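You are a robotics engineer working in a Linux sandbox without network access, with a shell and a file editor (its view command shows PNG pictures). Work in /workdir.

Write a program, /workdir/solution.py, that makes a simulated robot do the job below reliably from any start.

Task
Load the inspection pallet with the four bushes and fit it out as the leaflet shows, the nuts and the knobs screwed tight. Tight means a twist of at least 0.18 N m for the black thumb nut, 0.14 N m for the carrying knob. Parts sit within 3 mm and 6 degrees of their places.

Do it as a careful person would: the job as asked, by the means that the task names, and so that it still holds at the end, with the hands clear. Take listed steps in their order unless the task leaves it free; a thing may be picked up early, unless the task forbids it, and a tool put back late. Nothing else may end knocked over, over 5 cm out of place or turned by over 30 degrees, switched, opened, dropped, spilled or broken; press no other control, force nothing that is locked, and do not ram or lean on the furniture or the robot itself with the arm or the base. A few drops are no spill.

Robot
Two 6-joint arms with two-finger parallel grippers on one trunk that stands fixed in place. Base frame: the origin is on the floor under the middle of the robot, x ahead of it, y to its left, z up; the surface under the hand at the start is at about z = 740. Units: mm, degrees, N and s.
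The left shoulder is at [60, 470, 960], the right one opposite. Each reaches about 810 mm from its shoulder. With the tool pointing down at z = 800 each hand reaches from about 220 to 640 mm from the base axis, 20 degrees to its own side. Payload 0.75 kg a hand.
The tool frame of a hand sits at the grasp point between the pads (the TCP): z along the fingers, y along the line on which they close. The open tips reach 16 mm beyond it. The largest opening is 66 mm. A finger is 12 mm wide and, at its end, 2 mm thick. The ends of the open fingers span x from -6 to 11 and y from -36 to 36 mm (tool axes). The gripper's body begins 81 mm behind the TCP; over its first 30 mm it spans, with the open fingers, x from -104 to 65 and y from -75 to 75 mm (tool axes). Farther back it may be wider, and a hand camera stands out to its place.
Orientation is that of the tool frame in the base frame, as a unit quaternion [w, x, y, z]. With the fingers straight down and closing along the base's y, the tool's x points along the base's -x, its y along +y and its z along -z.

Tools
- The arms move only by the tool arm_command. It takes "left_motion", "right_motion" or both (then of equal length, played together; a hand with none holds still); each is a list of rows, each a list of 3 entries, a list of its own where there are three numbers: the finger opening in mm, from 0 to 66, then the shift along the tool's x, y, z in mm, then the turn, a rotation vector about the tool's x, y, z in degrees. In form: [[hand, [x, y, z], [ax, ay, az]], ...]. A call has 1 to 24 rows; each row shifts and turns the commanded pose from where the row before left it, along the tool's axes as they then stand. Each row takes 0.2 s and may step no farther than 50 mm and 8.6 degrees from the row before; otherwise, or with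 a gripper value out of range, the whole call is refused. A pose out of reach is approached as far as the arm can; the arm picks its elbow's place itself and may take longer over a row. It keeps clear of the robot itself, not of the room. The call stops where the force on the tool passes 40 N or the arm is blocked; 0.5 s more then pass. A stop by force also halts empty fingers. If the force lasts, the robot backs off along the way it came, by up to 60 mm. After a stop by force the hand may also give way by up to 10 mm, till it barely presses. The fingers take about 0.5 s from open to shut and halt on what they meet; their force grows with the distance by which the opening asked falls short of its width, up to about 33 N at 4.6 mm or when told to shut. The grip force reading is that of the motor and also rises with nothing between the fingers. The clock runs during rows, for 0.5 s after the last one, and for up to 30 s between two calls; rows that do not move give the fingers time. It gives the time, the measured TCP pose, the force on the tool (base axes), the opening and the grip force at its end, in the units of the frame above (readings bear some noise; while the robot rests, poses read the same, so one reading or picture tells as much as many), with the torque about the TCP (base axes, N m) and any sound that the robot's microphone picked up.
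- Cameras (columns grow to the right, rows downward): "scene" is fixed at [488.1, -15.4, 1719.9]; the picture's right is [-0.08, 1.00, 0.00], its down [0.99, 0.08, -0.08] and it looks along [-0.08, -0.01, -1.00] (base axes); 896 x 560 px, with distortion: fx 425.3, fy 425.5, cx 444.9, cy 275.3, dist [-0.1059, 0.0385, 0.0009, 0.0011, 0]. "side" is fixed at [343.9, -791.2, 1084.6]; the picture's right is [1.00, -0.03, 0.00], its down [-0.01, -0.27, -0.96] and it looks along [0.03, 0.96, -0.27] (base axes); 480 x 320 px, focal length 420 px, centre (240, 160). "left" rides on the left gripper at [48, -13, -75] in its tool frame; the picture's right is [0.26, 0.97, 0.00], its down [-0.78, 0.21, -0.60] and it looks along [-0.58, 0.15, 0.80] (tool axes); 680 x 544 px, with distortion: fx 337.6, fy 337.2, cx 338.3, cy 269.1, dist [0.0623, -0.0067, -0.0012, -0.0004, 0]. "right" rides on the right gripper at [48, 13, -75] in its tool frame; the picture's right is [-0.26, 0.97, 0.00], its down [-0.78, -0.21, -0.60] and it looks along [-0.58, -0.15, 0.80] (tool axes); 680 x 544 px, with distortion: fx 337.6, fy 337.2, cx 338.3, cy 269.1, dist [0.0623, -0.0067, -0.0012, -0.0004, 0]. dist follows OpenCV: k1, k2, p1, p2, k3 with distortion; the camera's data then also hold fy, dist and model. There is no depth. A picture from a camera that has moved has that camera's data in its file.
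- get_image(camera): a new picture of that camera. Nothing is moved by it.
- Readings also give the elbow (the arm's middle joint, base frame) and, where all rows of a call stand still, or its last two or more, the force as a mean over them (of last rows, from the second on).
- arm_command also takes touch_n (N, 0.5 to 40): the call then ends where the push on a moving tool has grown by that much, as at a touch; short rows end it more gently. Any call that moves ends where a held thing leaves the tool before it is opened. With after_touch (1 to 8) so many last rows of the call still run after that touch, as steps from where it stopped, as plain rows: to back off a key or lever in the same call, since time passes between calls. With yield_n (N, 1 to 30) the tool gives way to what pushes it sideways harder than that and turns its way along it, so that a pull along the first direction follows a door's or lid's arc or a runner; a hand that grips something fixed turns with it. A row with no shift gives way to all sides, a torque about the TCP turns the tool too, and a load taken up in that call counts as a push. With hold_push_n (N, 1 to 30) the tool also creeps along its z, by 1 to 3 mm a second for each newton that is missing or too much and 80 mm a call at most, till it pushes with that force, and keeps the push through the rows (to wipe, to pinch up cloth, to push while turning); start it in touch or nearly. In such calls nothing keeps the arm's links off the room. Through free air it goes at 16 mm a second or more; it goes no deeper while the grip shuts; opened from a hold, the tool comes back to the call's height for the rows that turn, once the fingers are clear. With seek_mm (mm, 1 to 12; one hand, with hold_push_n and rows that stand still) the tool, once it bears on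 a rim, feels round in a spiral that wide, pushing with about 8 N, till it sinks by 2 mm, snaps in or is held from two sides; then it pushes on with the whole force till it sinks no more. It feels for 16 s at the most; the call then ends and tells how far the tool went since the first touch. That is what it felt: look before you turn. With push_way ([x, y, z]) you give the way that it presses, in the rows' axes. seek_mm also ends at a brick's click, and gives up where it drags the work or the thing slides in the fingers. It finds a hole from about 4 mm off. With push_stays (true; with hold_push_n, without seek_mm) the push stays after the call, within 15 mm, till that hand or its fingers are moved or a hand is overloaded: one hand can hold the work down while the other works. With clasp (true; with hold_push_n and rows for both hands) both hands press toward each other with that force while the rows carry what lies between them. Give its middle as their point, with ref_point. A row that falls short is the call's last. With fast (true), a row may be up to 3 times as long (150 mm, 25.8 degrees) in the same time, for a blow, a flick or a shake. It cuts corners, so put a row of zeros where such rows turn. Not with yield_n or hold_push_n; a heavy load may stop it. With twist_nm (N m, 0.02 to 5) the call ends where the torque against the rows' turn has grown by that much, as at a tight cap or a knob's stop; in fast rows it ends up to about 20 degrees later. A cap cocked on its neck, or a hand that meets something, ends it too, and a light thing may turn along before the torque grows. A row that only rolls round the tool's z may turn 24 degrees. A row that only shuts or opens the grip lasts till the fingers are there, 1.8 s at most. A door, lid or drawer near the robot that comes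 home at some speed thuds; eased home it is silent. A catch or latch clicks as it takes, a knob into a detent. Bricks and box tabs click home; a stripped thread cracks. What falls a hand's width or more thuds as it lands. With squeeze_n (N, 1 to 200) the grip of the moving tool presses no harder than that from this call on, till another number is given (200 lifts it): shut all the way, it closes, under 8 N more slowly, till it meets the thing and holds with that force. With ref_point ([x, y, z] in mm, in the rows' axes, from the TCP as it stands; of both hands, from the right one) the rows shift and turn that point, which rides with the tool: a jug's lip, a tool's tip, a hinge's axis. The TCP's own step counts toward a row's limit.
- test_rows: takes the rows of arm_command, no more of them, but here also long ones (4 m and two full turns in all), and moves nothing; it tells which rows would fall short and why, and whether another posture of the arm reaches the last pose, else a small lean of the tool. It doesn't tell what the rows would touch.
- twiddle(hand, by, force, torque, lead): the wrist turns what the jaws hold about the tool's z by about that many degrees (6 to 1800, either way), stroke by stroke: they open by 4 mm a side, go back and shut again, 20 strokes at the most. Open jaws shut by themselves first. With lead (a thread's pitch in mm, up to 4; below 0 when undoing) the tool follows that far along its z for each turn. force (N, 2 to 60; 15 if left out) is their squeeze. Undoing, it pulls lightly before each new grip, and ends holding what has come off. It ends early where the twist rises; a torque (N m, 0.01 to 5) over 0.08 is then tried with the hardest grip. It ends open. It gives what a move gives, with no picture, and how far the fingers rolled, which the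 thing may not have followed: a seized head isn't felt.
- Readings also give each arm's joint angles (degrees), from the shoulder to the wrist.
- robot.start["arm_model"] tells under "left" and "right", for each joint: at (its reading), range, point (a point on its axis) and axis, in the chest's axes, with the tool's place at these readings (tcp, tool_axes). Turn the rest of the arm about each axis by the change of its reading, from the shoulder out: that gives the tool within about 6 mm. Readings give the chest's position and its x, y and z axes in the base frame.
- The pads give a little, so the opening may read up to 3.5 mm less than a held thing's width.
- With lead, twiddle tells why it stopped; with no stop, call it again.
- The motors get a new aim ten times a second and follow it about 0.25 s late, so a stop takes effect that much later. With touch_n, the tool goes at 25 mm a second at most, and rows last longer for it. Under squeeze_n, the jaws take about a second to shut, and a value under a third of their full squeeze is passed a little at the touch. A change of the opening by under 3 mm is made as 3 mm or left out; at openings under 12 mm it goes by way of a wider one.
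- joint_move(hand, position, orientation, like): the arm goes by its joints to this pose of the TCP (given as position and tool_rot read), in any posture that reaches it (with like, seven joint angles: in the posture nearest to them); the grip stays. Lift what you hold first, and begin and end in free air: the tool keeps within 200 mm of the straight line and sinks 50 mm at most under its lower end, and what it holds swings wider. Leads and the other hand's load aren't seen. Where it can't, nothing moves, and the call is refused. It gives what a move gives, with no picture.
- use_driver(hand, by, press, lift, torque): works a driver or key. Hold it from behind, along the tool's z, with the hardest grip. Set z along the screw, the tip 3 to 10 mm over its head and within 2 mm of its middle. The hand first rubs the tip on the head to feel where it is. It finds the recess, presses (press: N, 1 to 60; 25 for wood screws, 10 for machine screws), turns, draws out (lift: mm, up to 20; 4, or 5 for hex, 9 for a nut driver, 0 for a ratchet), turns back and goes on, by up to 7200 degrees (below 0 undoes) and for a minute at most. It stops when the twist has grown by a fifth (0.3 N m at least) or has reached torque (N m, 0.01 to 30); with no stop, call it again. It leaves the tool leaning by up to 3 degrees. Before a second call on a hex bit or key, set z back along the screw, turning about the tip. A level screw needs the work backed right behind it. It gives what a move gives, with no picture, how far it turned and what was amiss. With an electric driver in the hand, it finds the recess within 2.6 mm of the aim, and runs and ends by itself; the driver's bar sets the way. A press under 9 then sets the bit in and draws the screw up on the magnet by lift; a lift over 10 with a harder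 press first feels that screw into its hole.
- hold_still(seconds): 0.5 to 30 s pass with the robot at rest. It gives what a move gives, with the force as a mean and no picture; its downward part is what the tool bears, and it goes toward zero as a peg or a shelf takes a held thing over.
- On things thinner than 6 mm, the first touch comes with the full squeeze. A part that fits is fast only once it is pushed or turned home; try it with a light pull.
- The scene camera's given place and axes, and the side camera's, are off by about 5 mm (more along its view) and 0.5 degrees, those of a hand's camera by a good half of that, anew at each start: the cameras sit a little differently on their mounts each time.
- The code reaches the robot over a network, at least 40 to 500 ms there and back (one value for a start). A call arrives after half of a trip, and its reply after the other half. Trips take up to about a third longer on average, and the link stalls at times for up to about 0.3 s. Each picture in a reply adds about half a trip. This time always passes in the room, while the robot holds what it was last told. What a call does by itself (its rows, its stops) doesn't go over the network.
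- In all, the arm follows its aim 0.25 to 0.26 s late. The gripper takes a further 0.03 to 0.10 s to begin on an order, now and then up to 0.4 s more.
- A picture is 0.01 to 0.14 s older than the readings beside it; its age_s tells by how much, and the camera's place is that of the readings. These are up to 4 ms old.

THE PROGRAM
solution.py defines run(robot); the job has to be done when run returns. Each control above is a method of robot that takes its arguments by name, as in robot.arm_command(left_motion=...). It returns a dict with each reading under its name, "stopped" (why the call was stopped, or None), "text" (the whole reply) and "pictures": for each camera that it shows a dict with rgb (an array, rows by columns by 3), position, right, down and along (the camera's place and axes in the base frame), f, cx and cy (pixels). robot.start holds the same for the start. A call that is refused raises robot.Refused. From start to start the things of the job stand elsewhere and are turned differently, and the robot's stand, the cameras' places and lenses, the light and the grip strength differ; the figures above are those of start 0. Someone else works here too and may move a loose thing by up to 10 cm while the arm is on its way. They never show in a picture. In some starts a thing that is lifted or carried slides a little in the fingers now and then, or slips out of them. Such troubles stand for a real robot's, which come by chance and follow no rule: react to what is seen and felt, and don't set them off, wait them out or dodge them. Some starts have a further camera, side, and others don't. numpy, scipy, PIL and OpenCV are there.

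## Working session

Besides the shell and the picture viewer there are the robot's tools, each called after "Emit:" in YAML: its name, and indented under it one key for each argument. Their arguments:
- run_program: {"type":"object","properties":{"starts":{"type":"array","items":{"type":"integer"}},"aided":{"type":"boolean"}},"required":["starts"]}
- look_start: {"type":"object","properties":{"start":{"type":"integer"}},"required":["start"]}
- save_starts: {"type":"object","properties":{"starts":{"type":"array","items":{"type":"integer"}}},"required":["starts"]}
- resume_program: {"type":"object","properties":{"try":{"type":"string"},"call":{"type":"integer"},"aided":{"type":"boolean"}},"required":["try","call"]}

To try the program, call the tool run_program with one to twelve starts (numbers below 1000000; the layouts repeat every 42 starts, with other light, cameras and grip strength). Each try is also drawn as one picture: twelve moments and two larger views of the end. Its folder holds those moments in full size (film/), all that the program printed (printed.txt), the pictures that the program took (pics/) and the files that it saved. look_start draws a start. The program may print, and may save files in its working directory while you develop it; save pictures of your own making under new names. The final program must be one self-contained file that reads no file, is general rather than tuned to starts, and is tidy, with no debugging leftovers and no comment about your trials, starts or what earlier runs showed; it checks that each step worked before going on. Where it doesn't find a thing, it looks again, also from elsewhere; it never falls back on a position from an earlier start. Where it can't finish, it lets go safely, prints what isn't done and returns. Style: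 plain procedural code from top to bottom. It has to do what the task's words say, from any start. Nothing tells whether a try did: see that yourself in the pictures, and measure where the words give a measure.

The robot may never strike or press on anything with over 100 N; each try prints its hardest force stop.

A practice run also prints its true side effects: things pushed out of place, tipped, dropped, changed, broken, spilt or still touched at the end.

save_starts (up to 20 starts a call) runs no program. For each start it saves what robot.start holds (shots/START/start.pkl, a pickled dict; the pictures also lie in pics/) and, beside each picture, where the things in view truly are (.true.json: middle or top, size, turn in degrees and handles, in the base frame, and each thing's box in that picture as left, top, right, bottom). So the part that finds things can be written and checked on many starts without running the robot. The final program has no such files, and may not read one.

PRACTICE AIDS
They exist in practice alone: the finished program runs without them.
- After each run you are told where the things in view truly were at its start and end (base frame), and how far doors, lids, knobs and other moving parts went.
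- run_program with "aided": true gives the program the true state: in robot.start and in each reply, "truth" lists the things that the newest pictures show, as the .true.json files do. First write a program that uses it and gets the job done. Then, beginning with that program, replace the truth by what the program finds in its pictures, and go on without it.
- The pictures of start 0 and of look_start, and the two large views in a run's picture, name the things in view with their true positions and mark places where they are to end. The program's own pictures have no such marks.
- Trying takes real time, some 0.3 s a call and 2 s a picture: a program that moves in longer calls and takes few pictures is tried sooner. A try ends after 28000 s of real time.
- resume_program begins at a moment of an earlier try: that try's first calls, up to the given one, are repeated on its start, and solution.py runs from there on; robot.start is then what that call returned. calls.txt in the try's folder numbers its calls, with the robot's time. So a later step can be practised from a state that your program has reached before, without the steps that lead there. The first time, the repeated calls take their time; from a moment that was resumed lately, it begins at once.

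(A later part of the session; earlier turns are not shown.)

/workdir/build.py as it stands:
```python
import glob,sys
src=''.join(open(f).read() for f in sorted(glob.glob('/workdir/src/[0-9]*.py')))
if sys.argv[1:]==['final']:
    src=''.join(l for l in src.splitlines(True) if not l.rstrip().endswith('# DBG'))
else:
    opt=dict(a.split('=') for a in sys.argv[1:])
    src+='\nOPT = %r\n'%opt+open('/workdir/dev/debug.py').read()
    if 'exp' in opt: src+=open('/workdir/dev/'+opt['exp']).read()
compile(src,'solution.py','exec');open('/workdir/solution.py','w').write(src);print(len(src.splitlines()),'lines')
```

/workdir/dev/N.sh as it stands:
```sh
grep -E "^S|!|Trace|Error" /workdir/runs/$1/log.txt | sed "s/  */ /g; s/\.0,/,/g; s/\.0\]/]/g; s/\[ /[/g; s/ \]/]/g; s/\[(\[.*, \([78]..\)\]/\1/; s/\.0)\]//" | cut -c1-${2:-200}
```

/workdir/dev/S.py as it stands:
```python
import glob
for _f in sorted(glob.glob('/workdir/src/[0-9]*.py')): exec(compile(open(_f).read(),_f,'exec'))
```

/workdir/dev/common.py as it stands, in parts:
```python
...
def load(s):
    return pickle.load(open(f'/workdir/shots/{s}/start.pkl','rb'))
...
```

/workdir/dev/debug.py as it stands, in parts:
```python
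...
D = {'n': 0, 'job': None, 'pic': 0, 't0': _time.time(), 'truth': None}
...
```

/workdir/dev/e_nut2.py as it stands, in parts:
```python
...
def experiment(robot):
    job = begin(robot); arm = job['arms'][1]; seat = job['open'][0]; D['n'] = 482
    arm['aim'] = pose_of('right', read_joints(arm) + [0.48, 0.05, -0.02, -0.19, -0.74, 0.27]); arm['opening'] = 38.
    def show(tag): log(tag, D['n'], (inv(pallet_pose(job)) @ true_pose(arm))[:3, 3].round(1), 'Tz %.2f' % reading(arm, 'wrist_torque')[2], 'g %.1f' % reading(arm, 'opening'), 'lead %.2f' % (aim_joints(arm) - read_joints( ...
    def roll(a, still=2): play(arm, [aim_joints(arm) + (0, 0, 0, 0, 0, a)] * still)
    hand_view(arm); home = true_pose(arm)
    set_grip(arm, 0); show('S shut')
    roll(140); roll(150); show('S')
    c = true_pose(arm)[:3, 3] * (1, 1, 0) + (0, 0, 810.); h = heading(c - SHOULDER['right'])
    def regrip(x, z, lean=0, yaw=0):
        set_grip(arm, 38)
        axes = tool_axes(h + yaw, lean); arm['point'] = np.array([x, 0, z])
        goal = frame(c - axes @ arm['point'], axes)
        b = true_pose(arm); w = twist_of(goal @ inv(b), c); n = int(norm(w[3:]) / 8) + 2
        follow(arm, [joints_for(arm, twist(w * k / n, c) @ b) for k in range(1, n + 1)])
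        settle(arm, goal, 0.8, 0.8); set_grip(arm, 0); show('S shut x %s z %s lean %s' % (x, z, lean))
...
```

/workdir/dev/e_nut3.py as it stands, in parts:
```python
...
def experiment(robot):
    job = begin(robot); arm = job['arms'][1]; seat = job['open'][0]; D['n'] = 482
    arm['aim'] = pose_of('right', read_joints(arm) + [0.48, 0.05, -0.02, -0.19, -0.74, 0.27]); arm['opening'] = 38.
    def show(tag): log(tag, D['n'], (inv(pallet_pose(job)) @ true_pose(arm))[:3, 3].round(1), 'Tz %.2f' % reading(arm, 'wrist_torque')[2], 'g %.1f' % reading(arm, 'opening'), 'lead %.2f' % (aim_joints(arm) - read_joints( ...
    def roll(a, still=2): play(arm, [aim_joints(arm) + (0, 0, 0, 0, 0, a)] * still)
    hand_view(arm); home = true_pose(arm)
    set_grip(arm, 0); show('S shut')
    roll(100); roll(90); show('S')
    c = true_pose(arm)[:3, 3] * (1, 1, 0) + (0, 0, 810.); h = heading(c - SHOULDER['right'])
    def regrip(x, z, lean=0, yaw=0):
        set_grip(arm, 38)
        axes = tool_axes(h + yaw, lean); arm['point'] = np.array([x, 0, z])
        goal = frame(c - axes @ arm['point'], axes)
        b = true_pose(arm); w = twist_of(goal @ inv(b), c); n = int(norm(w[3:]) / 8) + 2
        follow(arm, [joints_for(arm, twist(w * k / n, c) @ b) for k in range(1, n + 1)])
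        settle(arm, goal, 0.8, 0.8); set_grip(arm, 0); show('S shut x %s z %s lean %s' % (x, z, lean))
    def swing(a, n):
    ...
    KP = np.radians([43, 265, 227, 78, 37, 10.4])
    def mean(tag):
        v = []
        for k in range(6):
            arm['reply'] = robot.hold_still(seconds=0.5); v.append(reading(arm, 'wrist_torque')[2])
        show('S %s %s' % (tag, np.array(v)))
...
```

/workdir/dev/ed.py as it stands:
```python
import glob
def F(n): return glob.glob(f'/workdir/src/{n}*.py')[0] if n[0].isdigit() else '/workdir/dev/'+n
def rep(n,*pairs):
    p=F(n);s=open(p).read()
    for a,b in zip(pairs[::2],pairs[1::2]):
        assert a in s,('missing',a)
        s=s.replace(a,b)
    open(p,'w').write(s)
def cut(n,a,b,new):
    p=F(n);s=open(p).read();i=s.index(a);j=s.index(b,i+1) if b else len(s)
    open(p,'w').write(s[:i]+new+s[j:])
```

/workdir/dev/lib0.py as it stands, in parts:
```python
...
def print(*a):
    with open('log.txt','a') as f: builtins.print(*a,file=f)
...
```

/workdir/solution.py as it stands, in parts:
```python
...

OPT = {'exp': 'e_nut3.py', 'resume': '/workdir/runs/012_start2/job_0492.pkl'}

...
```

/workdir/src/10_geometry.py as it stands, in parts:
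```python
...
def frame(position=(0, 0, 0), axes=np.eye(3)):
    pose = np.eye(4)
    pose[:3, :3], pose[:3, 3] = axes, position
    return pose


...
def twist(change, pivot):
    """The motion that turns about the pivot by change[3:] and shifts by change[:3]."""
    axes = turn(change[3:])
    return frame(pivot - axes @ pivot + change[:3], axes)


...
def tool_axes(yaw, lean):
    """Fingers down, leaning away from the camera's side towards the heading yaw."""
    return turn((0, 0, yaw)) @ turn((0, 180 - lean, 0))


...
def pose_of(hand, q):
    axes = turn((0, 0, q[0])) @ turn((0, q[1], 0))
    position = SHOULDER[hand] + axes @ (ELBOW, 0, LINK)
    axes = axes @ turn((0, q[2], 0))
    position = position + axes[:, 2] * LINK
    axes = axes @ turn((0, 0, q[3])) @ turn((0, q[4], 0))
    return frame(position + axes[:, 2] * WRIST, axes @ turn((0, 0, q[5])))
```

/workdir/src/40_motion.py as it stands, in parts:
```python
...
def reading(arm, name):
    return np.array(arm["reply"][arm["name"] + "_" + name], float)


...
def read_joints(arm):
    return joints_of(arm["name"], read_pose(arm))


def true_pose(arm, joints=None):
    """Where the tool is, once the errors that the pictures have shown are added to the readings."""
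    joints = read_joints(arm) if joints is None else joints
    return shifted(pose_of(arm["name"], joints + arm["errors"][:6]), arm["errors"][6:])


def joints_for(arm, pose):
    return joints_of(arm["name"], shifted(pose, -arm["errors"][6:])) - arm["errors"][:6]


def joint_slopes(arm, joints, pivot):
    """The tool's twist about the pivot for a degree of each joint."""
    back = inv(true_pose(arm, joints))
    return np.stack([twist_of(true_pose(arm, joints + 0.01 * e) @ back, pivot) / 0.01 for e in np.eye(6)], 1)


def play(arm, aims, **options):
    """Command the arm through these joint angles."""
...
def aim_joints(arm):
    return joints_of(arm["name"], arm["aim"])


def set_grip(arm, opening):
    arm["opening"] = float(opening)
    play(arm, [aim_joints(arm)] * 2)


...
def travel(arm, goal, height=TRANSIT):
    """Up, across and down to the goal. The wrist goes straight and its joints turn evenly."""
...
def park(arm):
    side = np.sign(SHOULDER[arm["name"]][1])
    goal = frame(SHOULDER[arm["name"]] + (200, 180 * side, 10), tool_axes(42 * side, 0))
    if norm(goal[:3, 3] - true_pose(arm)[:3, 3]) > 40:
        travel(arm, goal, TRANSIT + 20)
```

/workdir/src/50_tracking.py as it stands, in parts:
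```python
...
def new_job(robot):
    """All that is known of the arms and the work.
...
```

```bash
cd /workdir; cat > dev/t_q.py <<'EOF'
import pickle
exec(open('/workdir/dev/S.py').read())
np.set_printoptions(suppress=True,precision=2,linewidth=200)
L=pickle.load(open('/workdir/runs/009_start25/plant.pkl','rb'))
q0=L[19][1]; r0=L[19][3]
for i in list(range(20,36,1))+list(range(68,100)):
    t,q,m,r,F,T=L[i]; P=pose_of('right',q)
    print(i,(q-q0),(r-r0)[[0,1,3,4,5,6]].round(1),P[:3,3], Rotation.from_matrix(P[:3,:3]).as_euler('xyz').round(4)*100)
EOF
python3 dev/t_q.py | sed 's/  */ /g; s/\[ /[/g; s/ \]/]/g'
```

```text
20 [0.03 0. 0. 0. 0. 0.] [0. 0. 0. 0. 0. 0.] [469.82 -119.79 900.] [-314.16 0. -244.29]
21 [0.06 0. 0. 0. 0. 0.] [0. 0. 0. 0. 0. 0.] [469.63 -119.57 900.] [-314.16 0. -244.24]
22 [0.09 0. 0. 0. 0. 0.] [0. 0.1 0. 0. 0. 0.] [469.45 -119.36 900.] [-314.16 0. -244.19]
23 [0.12 0. 0. 0. 0. 0.] [0. 0. 0.1 0. 0. 0.1] [469.27 -119.14 900.] [-314.16 0. -244.14]
24 [0.15 0. 0. 0. 0. 0.] [0. 0. 0.1 0. 0. 0.1] [469.08 -118.93 900.] [-314.16 0. -244.08]
25 [0.18 0. 0. 0. 0. 0.] [0. 0. 0.1 0. 0. 0.1] [468.9 -118.71 900.] [-314.16 0. -244.03]
26 [0.21 0. 0. 0. 0. 0.] [0. 0. 0.1 0. 0. 0.1] [468.71 -118.5 900.] [-314.16 0. -243.98]
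27 [0.24 0. 0. 0. 0. 0.] [0.1 0. 0.1 0. 0. 0.2] [468.53 -118.29 900.] [-314.16 0. -243.93]
28 [0.27 0. 0. 0. 0. 0.] [0.1 0. 0.2 0. 0. 0.2] [468.35 -118.07 900.] [-314.16 0. -243.87]
29 [0.3 0. 0. 0. 0. 0.] [0.1 0.1 0.2 0. 0. 0.2] [468.16 -117.86 900.] [-314.16 0. -243.82]
30 [0.33 0. 0. 0. 0. 0.] [0.1 0.1 0.2 0. 0. 0.2] [467.98 -117.64 900.] [-314.16 0. -243.77]
31 [0.36 0. 0. 0. 0. 0.] [0.2 0.1 0.1 0. 0.4 0.2] [467.79 -117.43 900.] [314.16 0. -243.72]
32 [0.39 0. 0. 0. 0. 0.] [0.2 0.1 -0.1 0. 0.5 0.2] [467.61 -117.22 900.] [314.16 0. -243.67]
33 [0.42 0. 0. 0. 0. 0.] [0.3 0.1 -0.4 0. 0.6 0.2] [467.42 -117. 900.] [314.16 0. -243.61]
34 [0.45 0. 0. 0. 0. 0.] [0.3 0.2 -0.4 0. 0.6 0.2] [467.24 -116.79 900.] [-314.16 0. -243.56]
35 [0.48 0. 0. 0. 0. 0.] [0.3 0.2 -0.4 0. 0.6 0.2] [467.05 -116.58 900.] [-314.16 0. -243.51]
68 [0.48 1.6 1.6 0. 0.1 0.] [0.5 1.6 1.5 0. 0.5 0.2] [459.92 -122.77 877.01] [-314.11 -5.76 -243.51]
69 [0.48 1.6 1.6 0. 0.2 0.] [0.5 1.6 1.5 0. 0.6 0.2] [459.66 -123. 877.03] [-314.11 -5.93 -243.51]
70 [0.48 1.6 1.6 0. 0.3 0.] [0.5 1.6 1.4 0. 0.6 0.2] [459.39 -123.23 877.05] [-314.11 -6.11 -243.51]
71 [0.48 1.6 1.6 0. 0.4 0.] [0.5 1.6 1.4 0. 0.6 0.2] [459.13 -123.46 877.07] [-314.11 -6.28 -243.51]
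72 [0.48 1.6 1.6 0. 0.5 0.] [0.5 1.6 1.4 0. 0.6 0.2] [458.87 -123.68 877.1] [-314.1 -6.46 -243.51]
73 [0.48 1.6 1.6 0. 0.6 0.] [0.5 1.6 1.4 0. 0.7 0.2] [458.61 -123.91 877.12] [-314.1 -6.63 -243.51]
74 [0.48 1.6 1.6 0. 0.7 0.] [0.5 1.6 1.4 0. 0.7 0.2] [458.34 -124.14 877.14] [-314.1 -6.81 -243.51]
75 [0.48 1.6 1.6 0. 0.8 0.] [0.5 1.6 1.4 0. 0.7 0.2] [458.08 -124.37 877.17] [-314.1 -6.98 -243.51]
76 [0.48 1.6 1.6 0. 0.9 0.] [0.5 1.8 0.8 0. 1.7 0.2] [457.82 -124.6 877.19] [-314.1 -7.16 -243.51]
77 [0.48 1.6 1.6 0. 1. 0.] [0.5 1.8 0.8 0. 1.7 0.2] [457.56 -124.82 877.22] [-314.1 -7.33 -243.51]
78 [0.48 1.6 1.6 0. 1.1 0.] [0.5 1.8 0.8 0. 1.7 0.2] [457.29 -125.05 877.24] [-314.1 -7.5 -243.51]
79 [0.48 1.6 1.6 0. 1.2 0.] [0.5 1.8 0.8 0. 1.7 0.2] [457.03 -125.28 877.27] [-314.09 -7.68 -243.51]
80 [0.48 1.6 1.6 0. 1.3 0.] [0.5 1.8 0.9 0. 1.6 0.2] [456.77 -125.51 877.29] [-314.09 -7.85 -243.51]
81 [0.48 1.6 1.6 0. 1.4 0.] [0.5 1.8 1. 0. 1.6 0.2] [456.51 -125.73 877.32] [-314.09 -8.03 -243.51]
82 [0.48 1.6 1.6 0. 1.5 0.] [0.5 2. 0.6 0. 2.4 0.2] [456.24 -125.96 877.35] [-314.09 -8.2 -243.51]
83 [0.48 1.6 1.6 0. 1.6 0.] [0.5 2. 0.6 0. 2.4 0.2] [455.98 -126.19 877.38] [-314.09 -8.38 -243.51]
84 [0.48 1.6 1.6 0.1 1.6 0.] [0.5 2. 0.6 0. 2.4 0.3] [455.76 -125.93 877.38] [314.06 -8.38 -243.53]
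85 [0.48 1.6 1.6 0.2 1.6 0.] [0.5 2. 0.6 0. 2.4 0.3] [455.53 -125.67 877.38] [313.89 -8.38 -243.56]
86 [0.48 1.6 1.6 0.3 1.6 0.] [0.5 2. 0.6 0.3 2.2 0.3] [455.3 -125.41 877.38] [313.72 -8.38 -243.58]
87 [0.48 1.6 1.6 0.4 1.6 0.] [0.5 2. 0.7 0.3 2.1 0.3] [455.08 -125.15 877.38] [313.55 -8.38 -243.6]
88 [0.48 1.6 1.6 0.5 1.6 0.] [0.5 2. 0.7 0.3 2.1 0.3] [454.85 -124.88 877.39] [313.37 -8.39 -243.62]
89 [0.48 1.6 1.6 0.6 1.6 0.] [0.5 2. 0.7 0.5 2.1 0.3] [454.62 -124.62 877.39] [313.2 -8.39 -243.64]
90 [0.48 1.6 1.6 0.7 1.6 0.] [0.5 2. 0.7 0.6 2.1 0.2] [454.4 -124.36 877.39] [313.03 -8.39 -243.67]
91 [0.48 1.6 1.6 0.8 1.6 0.] [0.5 2. 0.7 0.6 2.1 0.2] [454.17 -124.1 877.4] [312.86 -8.39 -243.69]
92 [0.48 1.6 1.6 0.9 1.6 0.] [0.5 2.1 0.7 0.6 2.1 0.2] [453.95 -123.84 877.4] [312.69 -8.39 -243.71]
93 [0.48 1.6 1.6 1. 1.6 0.] [0.5 2.1 0.7 0.8 2.3 0.2] [453.72 -123.58 877.41] [312.52 -8.39 -243.73]
94 [0.48 1.6 1.6 1.1 1.6 0.] [0.5 2.1 0.7 0.8 2.3 0.2] [453.49 -123.31 877.42] [312.35 -8.4 -243.76]
95 [0.48 1.6 1.6 1.2 1.6 0.] [0.5 2.1 0.7 0.8 2.3 0.2] [453.27 -123.05 877.42] [312.18 -8.4 -243.78]
96 [0.48 1.6 1.6 1.3 1.6 0.] [0.5 2.1 1. 1.1 1.9 0.2] [453.04 -122.79 877.43] [312. -8.4 -243.8]
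97 [0.48 1.6 1.6 1.4 1.6 0.] [0.5 2.1 1. 1.1 1.9 0.2] [452.82 -122.53 877.44] [311.83 -8.4 -243.82]
98 [0.48 1.6 1.6 1.5 1.6 0.] [0.5 2.1 1. 1.3 2.2 0.2] [452.59 -122.27 877.45] [311.66 -8.4 -243.85]
99 [0.48 1.6 1.6 1.6 1.6 0.] [0.5 2.1 0.9 1.3 2.2 0.2] [452.37 -122. 877.45] [311.49 -8.41 -243.87]
```

```bash
cd /workdir; cat > dev/e_plant.py <<'EOF'
def experiment(robot):
    job=new_job(robot);D['job']=job;park(job['arms'][0]);arm=job['arms'][1]
    set_grip(arm,0)
    L=[]
    for cfg,(g,w) in enumerate(((frame((470,-120,900),tool_axes(40,0)),2),(frame((470,-120,900),tool_axes(40,0)),8),(frame((560,-50,900),tool_axes(40,22)),8))):
        travel(arm,g); q=aim_joints(arm)
        def step(d):
            nonlocal q
            q=q+d; e=np.eye(6)[5]*w/2
            play(arm,[q+e,q-e,q+e,q])
            L.append((cfg,q,read_joints(arm),reading(arm,'joint angles'),reading(arm,'position'),reading(arm,'ft_force')));pickle.dump(L,open('plant.pkl','wb'))
        step(np.zeros(6))
        for j,d,n in ((0,.04,4),(0,-.04,7),(4,.1,8),(4,-.1,8),(3,.1,5),(2,.15,6),(2,-.15,7)):
            for i in range(n):step(np.eye(6)[j]*d)
EOF
python3 build.py exp=e_plant.py
```

```text
1138 lines
```

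Emit:
run_program:
  starts: [44,86]

```text
start 44: the program ran to its end; ended at 206 s after 144 calls; force stops 0; side effects: none; picture: runs/018_start44/film.png
truly, at the start (base frame, mm): inspection pallet middle [453.0, -228.0, 777.0], turned -88.0 degrees; blue mandrel middle [358.0, -396.0, 764.0], turned 90.0 degrees; turned bush middle [313.0, -208.0, 751.0], turned -64.0 degrees; blue mandrel middle [358.0, -450.0, 764.0], turned 90.0 degrees; turned bush middle [314.0, -119.0, 751.0], turned -17.0 degrees; blue mandrel middle [412.0, -396.0, 764.0], turned 90.0 degrees; turned bush middle [504.0, -64.0, 751.0], turned 93.0 degrees; blue mandrel middle [412.0, -450.0, 764.0], turned 90.0 degrees; turned bush middle [470.0, 23.0, 751.0], turned -118.0 degrees; datum ball middle [466.0, -396.0, 771.0], turned 90.0 degrees; datum ball middle [466.0, -450.0, 771.0], turned 90.0 degrees; datum ball middle [520.0, -396.0, 771.0], turned 90.0 degrees; bridge clamp middle [309.0, 30.0, 745.0], turned 60.0 degrees; bridge clamp middle [353.0, -41.0, 745.0], turned -139.0 degrees; black thumb nut middle [417.0, -56.0, 747.0], turned -21.0 degrees; carrying knob middle [373.0, -536.0, 760.0], turned -126.0 degrees
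truly, at the end (base frame, mm): inspection pallet middle [453.0, -228.0, 777.0], turned -88.0 degrees; blue mandrel middle [358.0, -396.0, 764.0], turned 90.0 degrees; turned bush middle [313.0, -208.0, 751.0], turned -64.0 degrees; blue mandrel middle [358.0, -450.0, 764.0], turned 90.0 degrees; turned bush middle [314.0, -119.0, 751.0], turned -17.0 degrees; blue mandrel middle [412.0, -396.0, 764.0], turned 90.0 degrees; turned bush middle [504.0, -64.0, 751.0], turned 93.0 degrees; blue mandrel middle [412.0, -450.0, 764.0], turned 90.0 degrees; turned bush middle [470.0, 23.0, 751.0], turned -118.0 degrees; datum ball middle [466.0, -396.0, 771.0], turned 90.0 degrees; datum ball middle [466.0, -450.0, 771.0], turned 90.0 degrees; datum ball middle [520.0, -396.0, 771.0], turned 90.0 degrees; bridge clamp middle [309.0, 30.0, 745.0], turned 60.0 degrees; bridge clamp middle [353.0, -41.0, 745.0], turned -139.0 degrees; black thumb nut middle [417.0, -56.0, 747.0], turned -21.0 degrees; carrying knob middle [373.0, -536.0, 760.0], turned -126.0 degrees

start 86: the program ran to its end; ended at 211 s after 144 calls; force stops 0; side effects: none; picture: runs/018_start86/film.png
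truly, at the start (base frame, mm): inspection pallet middle [452.0, -228.0, 777.0], turned -88.0 degrees; blue mandrel middle [358.0, -396.0, 764.0], turned 90.0 degrees; turned bush middle [313.0, -208.0, 751.0], turned -64.0 degrees; blue mandrel middle [358.0, -450.0, 764.0], turned 90.0 degrees; turned bush middle [314.0, -119.0, 751.0], turned -17.0 degrees; blue mandrel middle [412.0, -396.0, 764.0], turned 90.0 degrees; turned bush middle [503.0, -64.0, 751.0], turned 93.0 degrees; blue mandrel middle [412.0, -450.0, 764.0], turned 90.0 degrees; turned bush middle [470.0, 22.0, 751.0], turned -118.0 degrees; datum ball middle [466.0, -396.0, 771.0], turned 90.0 degrees; datum ball middle [466.0, -450.0, 771.0], turned 90.0 degrees; datum ball middle [520.0, -396.0, 771.0], turned 90.0 degrees; bridge clamp middle [309.0, 30.0, 745.0], turned 60.0 degrees; bridge clamp middle [353.0, -41.0, 745.0], turned -139.0 degrees; black thumb nut middle [417.0, -56.0, 747.0], turned -21.0 degrees; carrying knob middle [372.0, -536.0, 760.0], turned -126.0 degrees
truly, at the end (base frame, mm): inspection pallet middle [452.0, -228.0, 777.0], turned -88.0 degrees; blue mandrel middle [358.0, -396.0, 764.0], turned 90.0 degrees; turned bush middle [313.0, -208.0, 751.0], turned -64.0 degrees; blue mandrel middle [358.0, -450.0, 764.0], turned 90.0 degrees; turned bush middle [314.0, -119.0, 751.0], turned -17.0 degrees; blue mandrel middle [412.0, -396.0, 764.0], turned 90.0 degrees; turned bush middle [503.0, -64.0, 751.0], turned 93.0 degrees; blue mandrel middle [412.0, -450.0, 764.0], turned 90.0 degrees; turned bush middle [470.0, 22.0, 751.0], turned -118.0 degrees; datum ball middle [466.0, -396.0, 771.0], turned 90.0 degrees; datum ball middle [466.0, -450.0, 771.0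], turned 90.0 degrees; datum ball middle [520.0, -396.0, 771.0], turned 90.0 degrees; bridge clamp middle [309.0, 30.0, 745.0], turned 60.0 degrees; bridge clamp middle [353.0, -41.0, 745.0], turned -139.0 degrees; black thumb nut middle [417.0, -56.0, 747.0], turned -21.0 degrees; carrying knob middle [372.0, -536.0, 760.0], turned -126.0 degrees
```

```bash
cd /workdir; grep -h "grip" runs/018*/log.txt | sed 's/.* g //'; cat > dev/t_q.py <<'EOF'
import pickle,sys
sys.path.insert(0,'/workdir/dev')
from common import *
ims=[]
for s in (44,86):
  L=pickle.load(open(f'/workdir/runs/018_start{s}/plant.pkl','rb'))
  for cfg in range(3):
    R=[l for l in L if l[0]==cfg]; q=np.array([l[1] for l in R]); m=np.array([l[3][[0,1,3,4,5,6]] for l in R])
    print(s,cfg,q[0].round(),(m[0]-q[0]).round(2))
    if s==44:
      for j in (0,1,2,3,4): print('  J%d'%(j+1),' '.join('%d'%round(10*v) for v in m[:,j]-m[0,j]))
EOF
python3 dev/t_q.py
```

```text
0.0/26
0.0/22
44 0 [40. 41. 58. -0. 81.  0.] [ 0.01  0.92 -0.52  0.    0.41  0.11]
  J1 0 0 0 0 1 1 1 1 1 1 0 0 0 -1 -1 -1 -1 -1 -1 -1 -1 -1 -1 -1 -1 -1 -1 -1 -1 -1 -1 -1 -1 -1 -1 -1 -1 -1 -1 -1 -1 -1 -1 -1 -1 -1
  J2 0 0 0 0 0 0 0 -1 -1 -1 -1 -1 -1 -1 -1 -2 -2 -2 -2 -2 -2 -2 -2 -2 -2 -2 -2 -2 -3 -3 -3 -3 -3 -3 -3 -3 -3 -3 -3 -3 -3 -3 -3 -3 -3 -3
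  J3 0 0 0 2 3 3 3 2 2 2 3 3 3 3 3 3 4 4 3 3 3 3 3 3 2 2 4 4 4 4 4 4 4 5 5 5 7 10 10 10 9 6 6 4 4 2
  J4 0 0 0 0 0 0 0 0 0 0 0 0 0 0 0 0 0 0 0 0 0 0 0 0 0 0 0 0 0 1 1 1 4 4 5 5 5 6 5 5 5 5 5 5 5 5
  J5 0 2 2 1 1 1 -1 0 -1 0 0 2 0 0 0 0 1 4 7 8 8 4 7 3 3 3 -3 -3 -3 -3 -3 -2 -2 -3 2 2 0 -2 2 2 0 -1 -1 2 -1 1
44 1 [40. 41. 58.  0. 81.  0.] [ 0.    0.79 -0.27 -0.1   0.38  0.31]
  J1 0 0 0 0 0 0 0 0 0 0 0 0 -1 -1 -2 -2 -2 -2 -2 -2 -2 -2 -2 -2 -2 -2 -2 -2 -2 -2 -2 -2 -2 -2 -2 -2 -2 -2 -2 -2 -2 -2 -2 -2 -2 -2
  J2 0 0 0 -1 -1 -1 -1 -1 -1 -1 -1 -1 -1 -1 -1 -1 -1 -2 -2 -2 -2 -1 -2 -2 -2 -2 -2 -2 -2 -2 -2 -2 -2 -2 -2 -2 -2 -2 -2 -2 -2 -2 -2 -2 -2 -2
  J3 0 0 0 -1 -1 -2 0 0 0 0 0 0 0 -1 -1 -1 -1 2 1 -1 -3 -3 -1 -1 0 0 -1 1 2 2 -2 -2 0 0 3 3 4 5 9 9 5 5 4 2 1 1
  J4 0 0 0 0 0 0 0 0 0 0 0 0 0 1 1 1 1 1 1 1 2 2 -1 -1 -1 -1 -1 0 0 0 4 4 4 4 5 6 6 6 5 6 6 6 6 6 6 6
  J5 0 0 0 1 2 0 -2 -1 -1 -1 -1 -1 -1 4 5 5 5 5 9 10 11 11 3 3 3 3 3 -3 -4 -4 2 0 2 2 -3 -1 1 1 -1 -1 3 0 0 0 1 1
44 2 [40. 53. 37.  0. 67.  0.] [-0.14  0.88 -0.82 -0.07  0.83  0.08]
  J1 0 0 1 1 1 1 1 1 1 1 1 1 0 0 0 0 0 0 0 0 0 0 0 0 0 0 0 0 0 0 0 0 0 0 0 0 0 0 0 0 0 0 0 0 0 0
  J2 0 0 0 0 0 0 0 0 0 0 0 0 0 0 0 0 0 0 1 0 0 0 1 1 1 2 2 2 2 2 2 2 2 2 2 2 2 2 2 2 2 2 1 1 1 1
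  J3 0 1 -1 -1 1 1 -2 -4 -4 -1 -5 0 2 -1 -7 -6 -2 -4 -1 -4 -5 -7 -1 -3 -2 -12 -5 -1 -1 0 -4 1 -2 -4 4 -3 2 8 6 6 6 3 -8 -2 -4 -9
  J4 0 1 2 0 0 0 -1 0 0 0 1 -1 1 1 0 1 -1 0 -1 0 1 0 0 0 0 0 1 -1 1 2 4 4 5 5 5 5 5 5 4 5 5 5 5 5 5 5
  J5 0 -4 1 1 -3 -1 2 4 4 1 4 0 1 2 9 8 6 9 5 12 8 12 7 6 2 10 4 -2 1 -1 3 -1 1 5 -3 6 -1 -3 2 0 -2 -2 9 3 2 7
86 0 [40. 41. 58.  0. 81.  0.] [-0.09  0.92 -1.12 -0.4   0.71  0.31]
86 1 [41. 41. 58.  0. 81.  1.] [ 0.06  0.85 -0.24 -0.47  0.51  0.35]
86 2 [40. 53. 36.  0. 68.  0.] [-0.04  2.29 -1.9  -0.39  1.49  0.26]
```

```bash
cd /workdir; python3 - <<'EOF'
import sys; sys.path.insert(0,'dev')
from ed import *
rep('e_nut3.py',"roll(100); roll(90); show('S')","roll(140); roll(150); show('S')","; show('S shut x %s z %s lean %s' % (x, z, lean))","")
cut('e_nut3.py',"    def mean(tag)",None,'''    def stroke(tag, step, n, F=0, wob=0, lean=0, yaw=0, rock=0):
        regrip(0 if lean == 0 else 1.5, 10, lean, yaw); t = D['time']
        b = true_pose(arm); lead = aim_joints(arm) - read_joints(arm); J = joint_slopes(arm, read_joints(arm), c)
        lead -= F * np.degrees(J[2]) / 1000 / KP
        play(arm, [joints_for(arm, twist(np.r_[0, 0, 0, b[:3, 0] * rock * np.sin(k * np.pi / 2)], c) @ twist(np.array([0, 0, 0, 0, 0, -1.2 - step * k - wob * (k % 2)]), c) @ b) + lead for k in range(1, n + 1)])
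        show('S %s %.0fs' % (tag, D['time'] - t))
    for rep in range(2):
        stroke('slow', 0.15, 96)
        stroke('mid', 0.5, 96)
        stroke('quick', 2, 24)
        stroke('down', 0.3, 72, F=6)
        stroke('up', 0.3, 72, F=-5)
        stroke('rock', 0.3, 72, rock=4)
        stroke('lean', 0.3, 72, lean=40, yaw=75)
''')
EOF
python3 build.py exp=e_nut3.py resume=/workdir/runs/012_start2/job_0492.pkl
```

```text
1161 lines
```

Emit:
resume_program:
  try: "012_start2"
  call: 482
  aided: true

```text
start 2: the program ran to its end; ended at 1218 s after 150 calls; force stops 0; side effects: ip nut0 is still touched; picture: runs/019_start2/film.png
truly, at the start (base frame, mm): inspection pallet middle [452.0, -228.0, 777.0], turned -88.0 degrees; blue mandrel middle [358.0, -396.0, 764.0], turned 90.0 degrees; turned bush middle [313.0, -208.0, 751.0], turned -64.0 degrees; blue mandrel middle [358.0, -450.0, 764.0], turned 90.0 degrees; turned bush middle [314.0, -119.0, 751.0], turned -17.0 degrees; blue mandrel middle [412.0, -396.0, 764.0], turned 90.0 degrees; turned bush middle [503.0, -64.0, 751.0], turned 93.0 degrees; blue mandrel middle [412.0, -450.0, 764.0], turned 90.0 degrees; turned bush middle [470.0, 22.0, 751.0], turned -118.0 degrees; datum ball middle [466.0, -396.0, 771.0], turned 90.0 degrees; datum ball middle [466.0, -450.0, 771.0], turned 90.0 degrees; datum ball middle [520.0, -396.0, 771.0], turned 90.0 degrees; bridge clamp middle [309.0, 30.0, 745.0], turned 60.0 degrees; bridge clamp middle [353.0, -41.0, 745.0], turned -139.0 degrees; black thumb nut middle [417.0, -56.0, 747.0], turned -21.0 degrees; carrying knob middle [372.0, -536.0, 760.0], turned -126.0 degrees
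truly, at the end (base frame, mm): inspection pallet middle [453.0, -227.0, 777.0], turned -88.0 degrees; blue mandrel middle [416.0, -186.0, 765.0], turned 96.0 degrees; turned bush middle [417.0, -186.0, 780.0], turned -74.0 degrees; blue mandrel middle [418.0, -270.0, 765.0], turned 104.0 degrees; turned bush middle [488.0, -184.0, 780.0], turned -37.0 degrees; blue mandrel middle [488.0, -184.0, 766.0], turned 113.0 degrees; turned bush middle [490.0, -268.0, 780.0], turned 74.0 degrees; turned bush middle [419.0, -270.0, 780.0], turned 150.0 degrees; datum ball middle [466.0, -396.0, 771.0], turned 90.0 degrees; datum ball middle [466.0, -450.0, 771.0], turned 89.0 degrees; datum ball middle [520.0, -396.0, 771.0], turned 90.0 degrees; bridge clamp middle [452.0, -186.0, 796.0], turned 93.0 degrees; bridge clamp middle [455.0, -269.0, 796.0], turned -88.0 degrees; black thumb nut middle [451.0, -185.0, 808.0], turned -115.0 degrees; carrying knob middle [372.0, -536.0, 760.0], turned -126.0 degrees; black thumb nut middle [309.0, -283.0, 747.0], turned 179.0 degrees
```

```bash
cd /workdir; dev/N.sh 019_start2 150
```

```text
S shut 484 [-42.3 0.7 61.6] Tz -0.04 g 24.8 lead 0.19 J6 -151.7 809, -149
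S 486 [-42.7 0.4 61.] Tz 0.17 g 24.8 lead 1.38 J6 137.1 808, -77
S slow 22s 493 [-42.5 0.8 59.7] Tz 0.12 g 24.8 lead 1.13 J6 13.0 808, -87
S mid 22s 502 [-41.7 2.2 60.3] Tz 0.13 g 25.0 lead 1.25 J6 46.3 808, -93
S quick 6s 514 [-43.4 -3.6 59.5] Tz 0.28 g 24.7 lead 1.83 J6 46.0 808, -95
S down 16s 523 [-42.4 0.5 60.1] Tz 0.11 g 24.8 lead 0.87 J6 20.4 808, -97
S up 17s 537 [-42.5 -0. 61.6] Tz 0.11 g 24.8 lead 0.87 J6 20.5 808, -98
S rock 16s 546 [-42.6 2.2 60.7] Tz 0.00 g 25.0 lead 0.56 J6 20.3 808, -98
S lean 16s 559 [-39.3 -0.5 57.1] Tz 0.30 g 25.0 lead -0.67 J6 -109.7 808, -104
S slow 22s 573 [-42.8 1.6 60.] Tz 0.13 g 25.0 lead 0.39 J6 12.9 808, -106
S mid 22s 588 [-42.4 0.3 61.3] Tz 0.16 g 25.0 lead 0.48 J6 46.2 808, -109
S quick 6s 598 [-42.5 -0.6 60.9] Tz 0.18 g 25.0 lead 0.72 J6 46.2 808, -110
S down 16s 606 [-42. -1. 58.8] Tz 0.13 g 25.0 lead 0.45 J6 20.0 808, -111
S up 16s 614 [-42.9 2.1 61.3] Tz 0.09 g 25.0 lead 0.03 J6 19.9 808, -112
S rock 16s 622 [-42.4 -0. 59.2] Tz -0.01 g 25.0 lead -0.36 J6 21.2 808, -112
S lean 16s 632 [-39.3 -0.4 57.] Tz 0.34 g 24.8 lead -1.31 J6 -106.9 808, -115
```

```bash
cd /workdir; ls; wc -l src/*; cat src/00_head.py src/10_geometry.py
```

```text
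build.py
dev
pics
runs
shots
solution.py
src
start0
v
   66 src/00_head.py
   90 src/10_geometry.py
  242 src/20_edges.py
  134 src/30_bench.py
  134 src/40_motion.py
  152 src/50_tracking.py
   83 src/60_planning.py
   92 src/70_handling.py
   41 src/80_run.py
 1034 total
"""Load the inspection pallet: mandrels, bushes, clamps, nuts, knobs and datum balls."""
import cv2
import numpy as np
from numpy.linalg import inv, norm
from scipy.spatial.transform import Rotation

# The robot (mm, degrees).
HANDS = ("left", "right")
SHOULDER = {"left": np.array([60.0, 470.0, 960.0]), "right": np.array([60.0, -470.0, 960.0])}
LINK, ELBOW, WRIST = 300.0, 59.55, 199.7
LEAST_JOINTS = np.array([-175, -100, 20, -175, -100, -175])
# How far each joint trails its command for friction, and how far it droops under its weight.
FRICTION = np.array([0.11, 0.8, 0.3, 0.22, 0.25, 0.15])
DROOP = np.array([0, 0.6, 0, 0, 0, 0])
EAGERNESS = np.array([3, 6, 0.7, 1, 0.7, 1])
# The finger tips, and the point between them that is set on a part's axis, in the tool frame.
TIP_Z, PINCH = 15.5, np.array([4.0, 0, 12])
# Sections through a finger: z, least x, greatest x, inner and outer y beyond half the opening.
FINGER = np.array([(TIP_Z, -1.9, 8, 0, 2), (-30, -18.3, 17.2, 4.6, 22), (-40, -22, 26, 5.6, 30), (-66, -24, 30, 8, 40)])

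# The pallet, in its own frame: x along it, z = 0 on its top.
TABLE, DECK = 740.0, 760.0
MANDREL_HOLES = [(-42, 36), (42, 36), (-42, -36), (42, -36)]
BALL_HOLES = [(-100, 52), (-100, -52), (100, -52)]
LONG_STUDS = [(-42, 0), (42, 0)]
SHORT_STUDS = [(-100, 0), (100, 0)]
STUDS = [(x, y, 53) for x, y in LONG_STUDS] + [(x, y, 9) for x, y in SHORT_STUDS]
PALLET, RACK = (236, 140), (200, 92)
TRANSIT = 885.0

# The parts in the leaflet's order. level: height of the seat over the pallet; entry: how far over its seat a part meets
# its hole or stud; foot, grip, top: heights on the part; widths: between the fingers, by their heading on the part.
PARTS = {
    "mandrel": {"seats": MANDREL_HOLES, "level": 0, "entry": 11, "foot": -11, "grip": 4.8, "top": 22, "widths": {0: 28}},
    "bush": {"seats": MANDREL_HOLES, "level": 8, "entry": 14, "foot": 0, "grip": 9, "top": 22, "widths": {0: 44}},
    "clamp": {"seats": LONG_STUDS, "level": 30, "entry": 23, "foot": 0, "grip": 5, "top": 10, "widths": {0: 18, 90: 50}},
    "nut": {"seats": LONG_STUDS, "level": 40, "entry": 13, "foot": 0, "grip": 7.5, "top": 14, "widths": {0: 26}},
    "knob": {"seats": SHORT_STUDS, "level": 0, "entry": 9, "foot": 0, "grip": 30, "top": 40, "widths": {0: 28}},
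    "ball": {"seats": BALL_HOLES, "level": 0, "entry": 11, "foot": -11, "grip": 6, "top": 35, "widths": {0: 14}},
}

# Colour channels in which an edge is sought, as weights of red, green and blue.
LIGHT = np.array([1, 1, 1]) / 3
BLUE, RED, YELLOW = np.array([-1, 0, 1]), np.array([1, -1, 0]), np.array([0.5, 0.5, -1])

# Round parts as (radius, height) from their seat upwards.
SPHERE = [(7 * np.sin(a), 28 - 7 * np.cos(a)) for a in np.radians(np.arange(24, 181, 12))]
PROFILE = {
    "mandrel": [(4, -11), (5, -10), (5, -0.01), (14, 0), (14, 8), (9.75, 8.01), (9.75, 17.5), (7.3, 22)],
    "ball": [(3, -11), (4, -10), (4, -0.01), (7, 0), (7, 13), (2.5, 18), (2.5, 21.4)] + SPHERE,
    "bush": [(22, 0), (22, 22)],
    "nut": [(7, 0), (7, 3.99), (13, 4), (13, 14)],
    "knob": [(8, 0), (8, 24), (14, 26), (14, 37), (11, 40)],
}
BALL_R, BALL_Z = 7.0, 28.0
BORE = {"clamp": 3.75, "bush": 10.2, "nut": 3.4}

# A part from above: colour, least and greatest area, width, height of the middle of what shows.
LOOKS = {
    "mandrel": ("blue", 300, 1200, 29, 10),
    "bush": ("white", 1000, 2400, 44, 21),
    "clamp": ("red", 350, 1500, 20, 8),
    "nut": ("dark", 300, 1000, 26, 10),
    "knob": ("yellow", 350, 1400, 31, 30),
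    "ball": ("white", 70, 400, 13, 26),
}


# ---------------------------------------------------------------- geometry

def turn(vector):
    """Rotation matrix of a rotation vector in degrees."""
    return cv2.Rodrigues(np.radians(np.asarray(vector, float)))[0]


def turn_of(matrix):
    """Rotation vector, in degrees, of a rotation matrix."""
    return Rotation.from_matrix(matrix).as_rotvec(degrees=True)


def frame(position=(0, 0, 0), axes=np.eye(3)):
    pose = np.eye(4)
    pose[:3, :3], pose[:3, 3] = axes, position
    return pose


def upright(x, y, z, yaw=0.0):
    return frame((x, y, z), turn((0, 0, yaw)))


def carry(pose, points):
    return np.asarray(points, float) @ pose[:3, :3].T + pose[:3, 3]


def shifted(pose, by):
    return frame(by) @ pose


def raised(pose, by):
    return shifted(pose, (0, 0, by))


def twist(change, pivot):
    """The motion that turns about the pivot by change[3:] and shifts by change[:3]."""
    axes = turn(change[3:])
    return frame(pivot - axes @ pivot + change[:3], axes)


def twist_of(motion, pivot):
    return np.r_[carry(motion, pivot) - pivot, turn_of(motion[:3, :3])]


def heading(vector):
    return np.degrees(np.arctan2(vector[1], vector[0]))


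def wrapped(angle, period=360.0):
    return (angle + period / 2) % period - period / 2


def tilt_of(pose):
    return np.degrees(np.arccos(np.clip(pose[2, 2], -1, 1)))


def ring(count):
    angle = (np.arange(count) + 0.5) * 2 * np.pi / count
    return np.stack([np.cos(angle), np.sin(angle), 0 * angle], 1)


def tool_axes(yaw, lean):
    """Fingers down, leaning away from the camera's side towards the heading yaw."""
    return turn((0, 0, yaw)) @ turn((0, 180 - lean, 0))


def wrist_of(hand, pose):
    return pose[:3, 3] - WRIST * pose[:3, 2] - SHOULDER[hand]


def joints_of(hand, pose):
    wrist = wrist_of(hand, pose)
    upper, kink = np.hypot(LINK, ELBOW), np.arctan2(ELBOW, LINK)
    bend = np.arccos(np.clip((wrist @ wrist - upper ** 2 - LINK ** 2) / (2 * upper * LINK), -1, 0.995))
    lift = np.arctan2(norm(wrist[:2]), wrist[2]) - np.arctan2(LINK * np.sin(bend), upper + LINK * np.cos(bend))
    q = np.r_[heading(wrist), np.degrees([lift - kink, bend + kink])]
    m = (turn((0, 0, q[0])) @ turn((0, q[1] + q[2], 0))).T @ pose[:3, :3]
    return np.r_[q, np.degrees([np.arctan2(m[1, 2], m[0, 2]), np.arccos(np.clip(m[2, 2], -1, 1)),
                                np.arctan2(m[2, 1], -m[2, 0])])]


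def pose_of(hand, q):
    axes = turn((0, 0, q[0])) @ turn((0, q[1], 0))
    position = SHOULDER[hand] + axes @ (ELBOW, 0, LINK)
    axes = axes @ turn((0, q[2], 0))
    position = position + axes[:, 2] * LINK
    axes = axes @ turn((0, 0, q[3])) @ turn((0, q[4], 0))
    return frame(position + axes[:, 2] * WRIST, axes @ turn((0, 0, q[5])))
```

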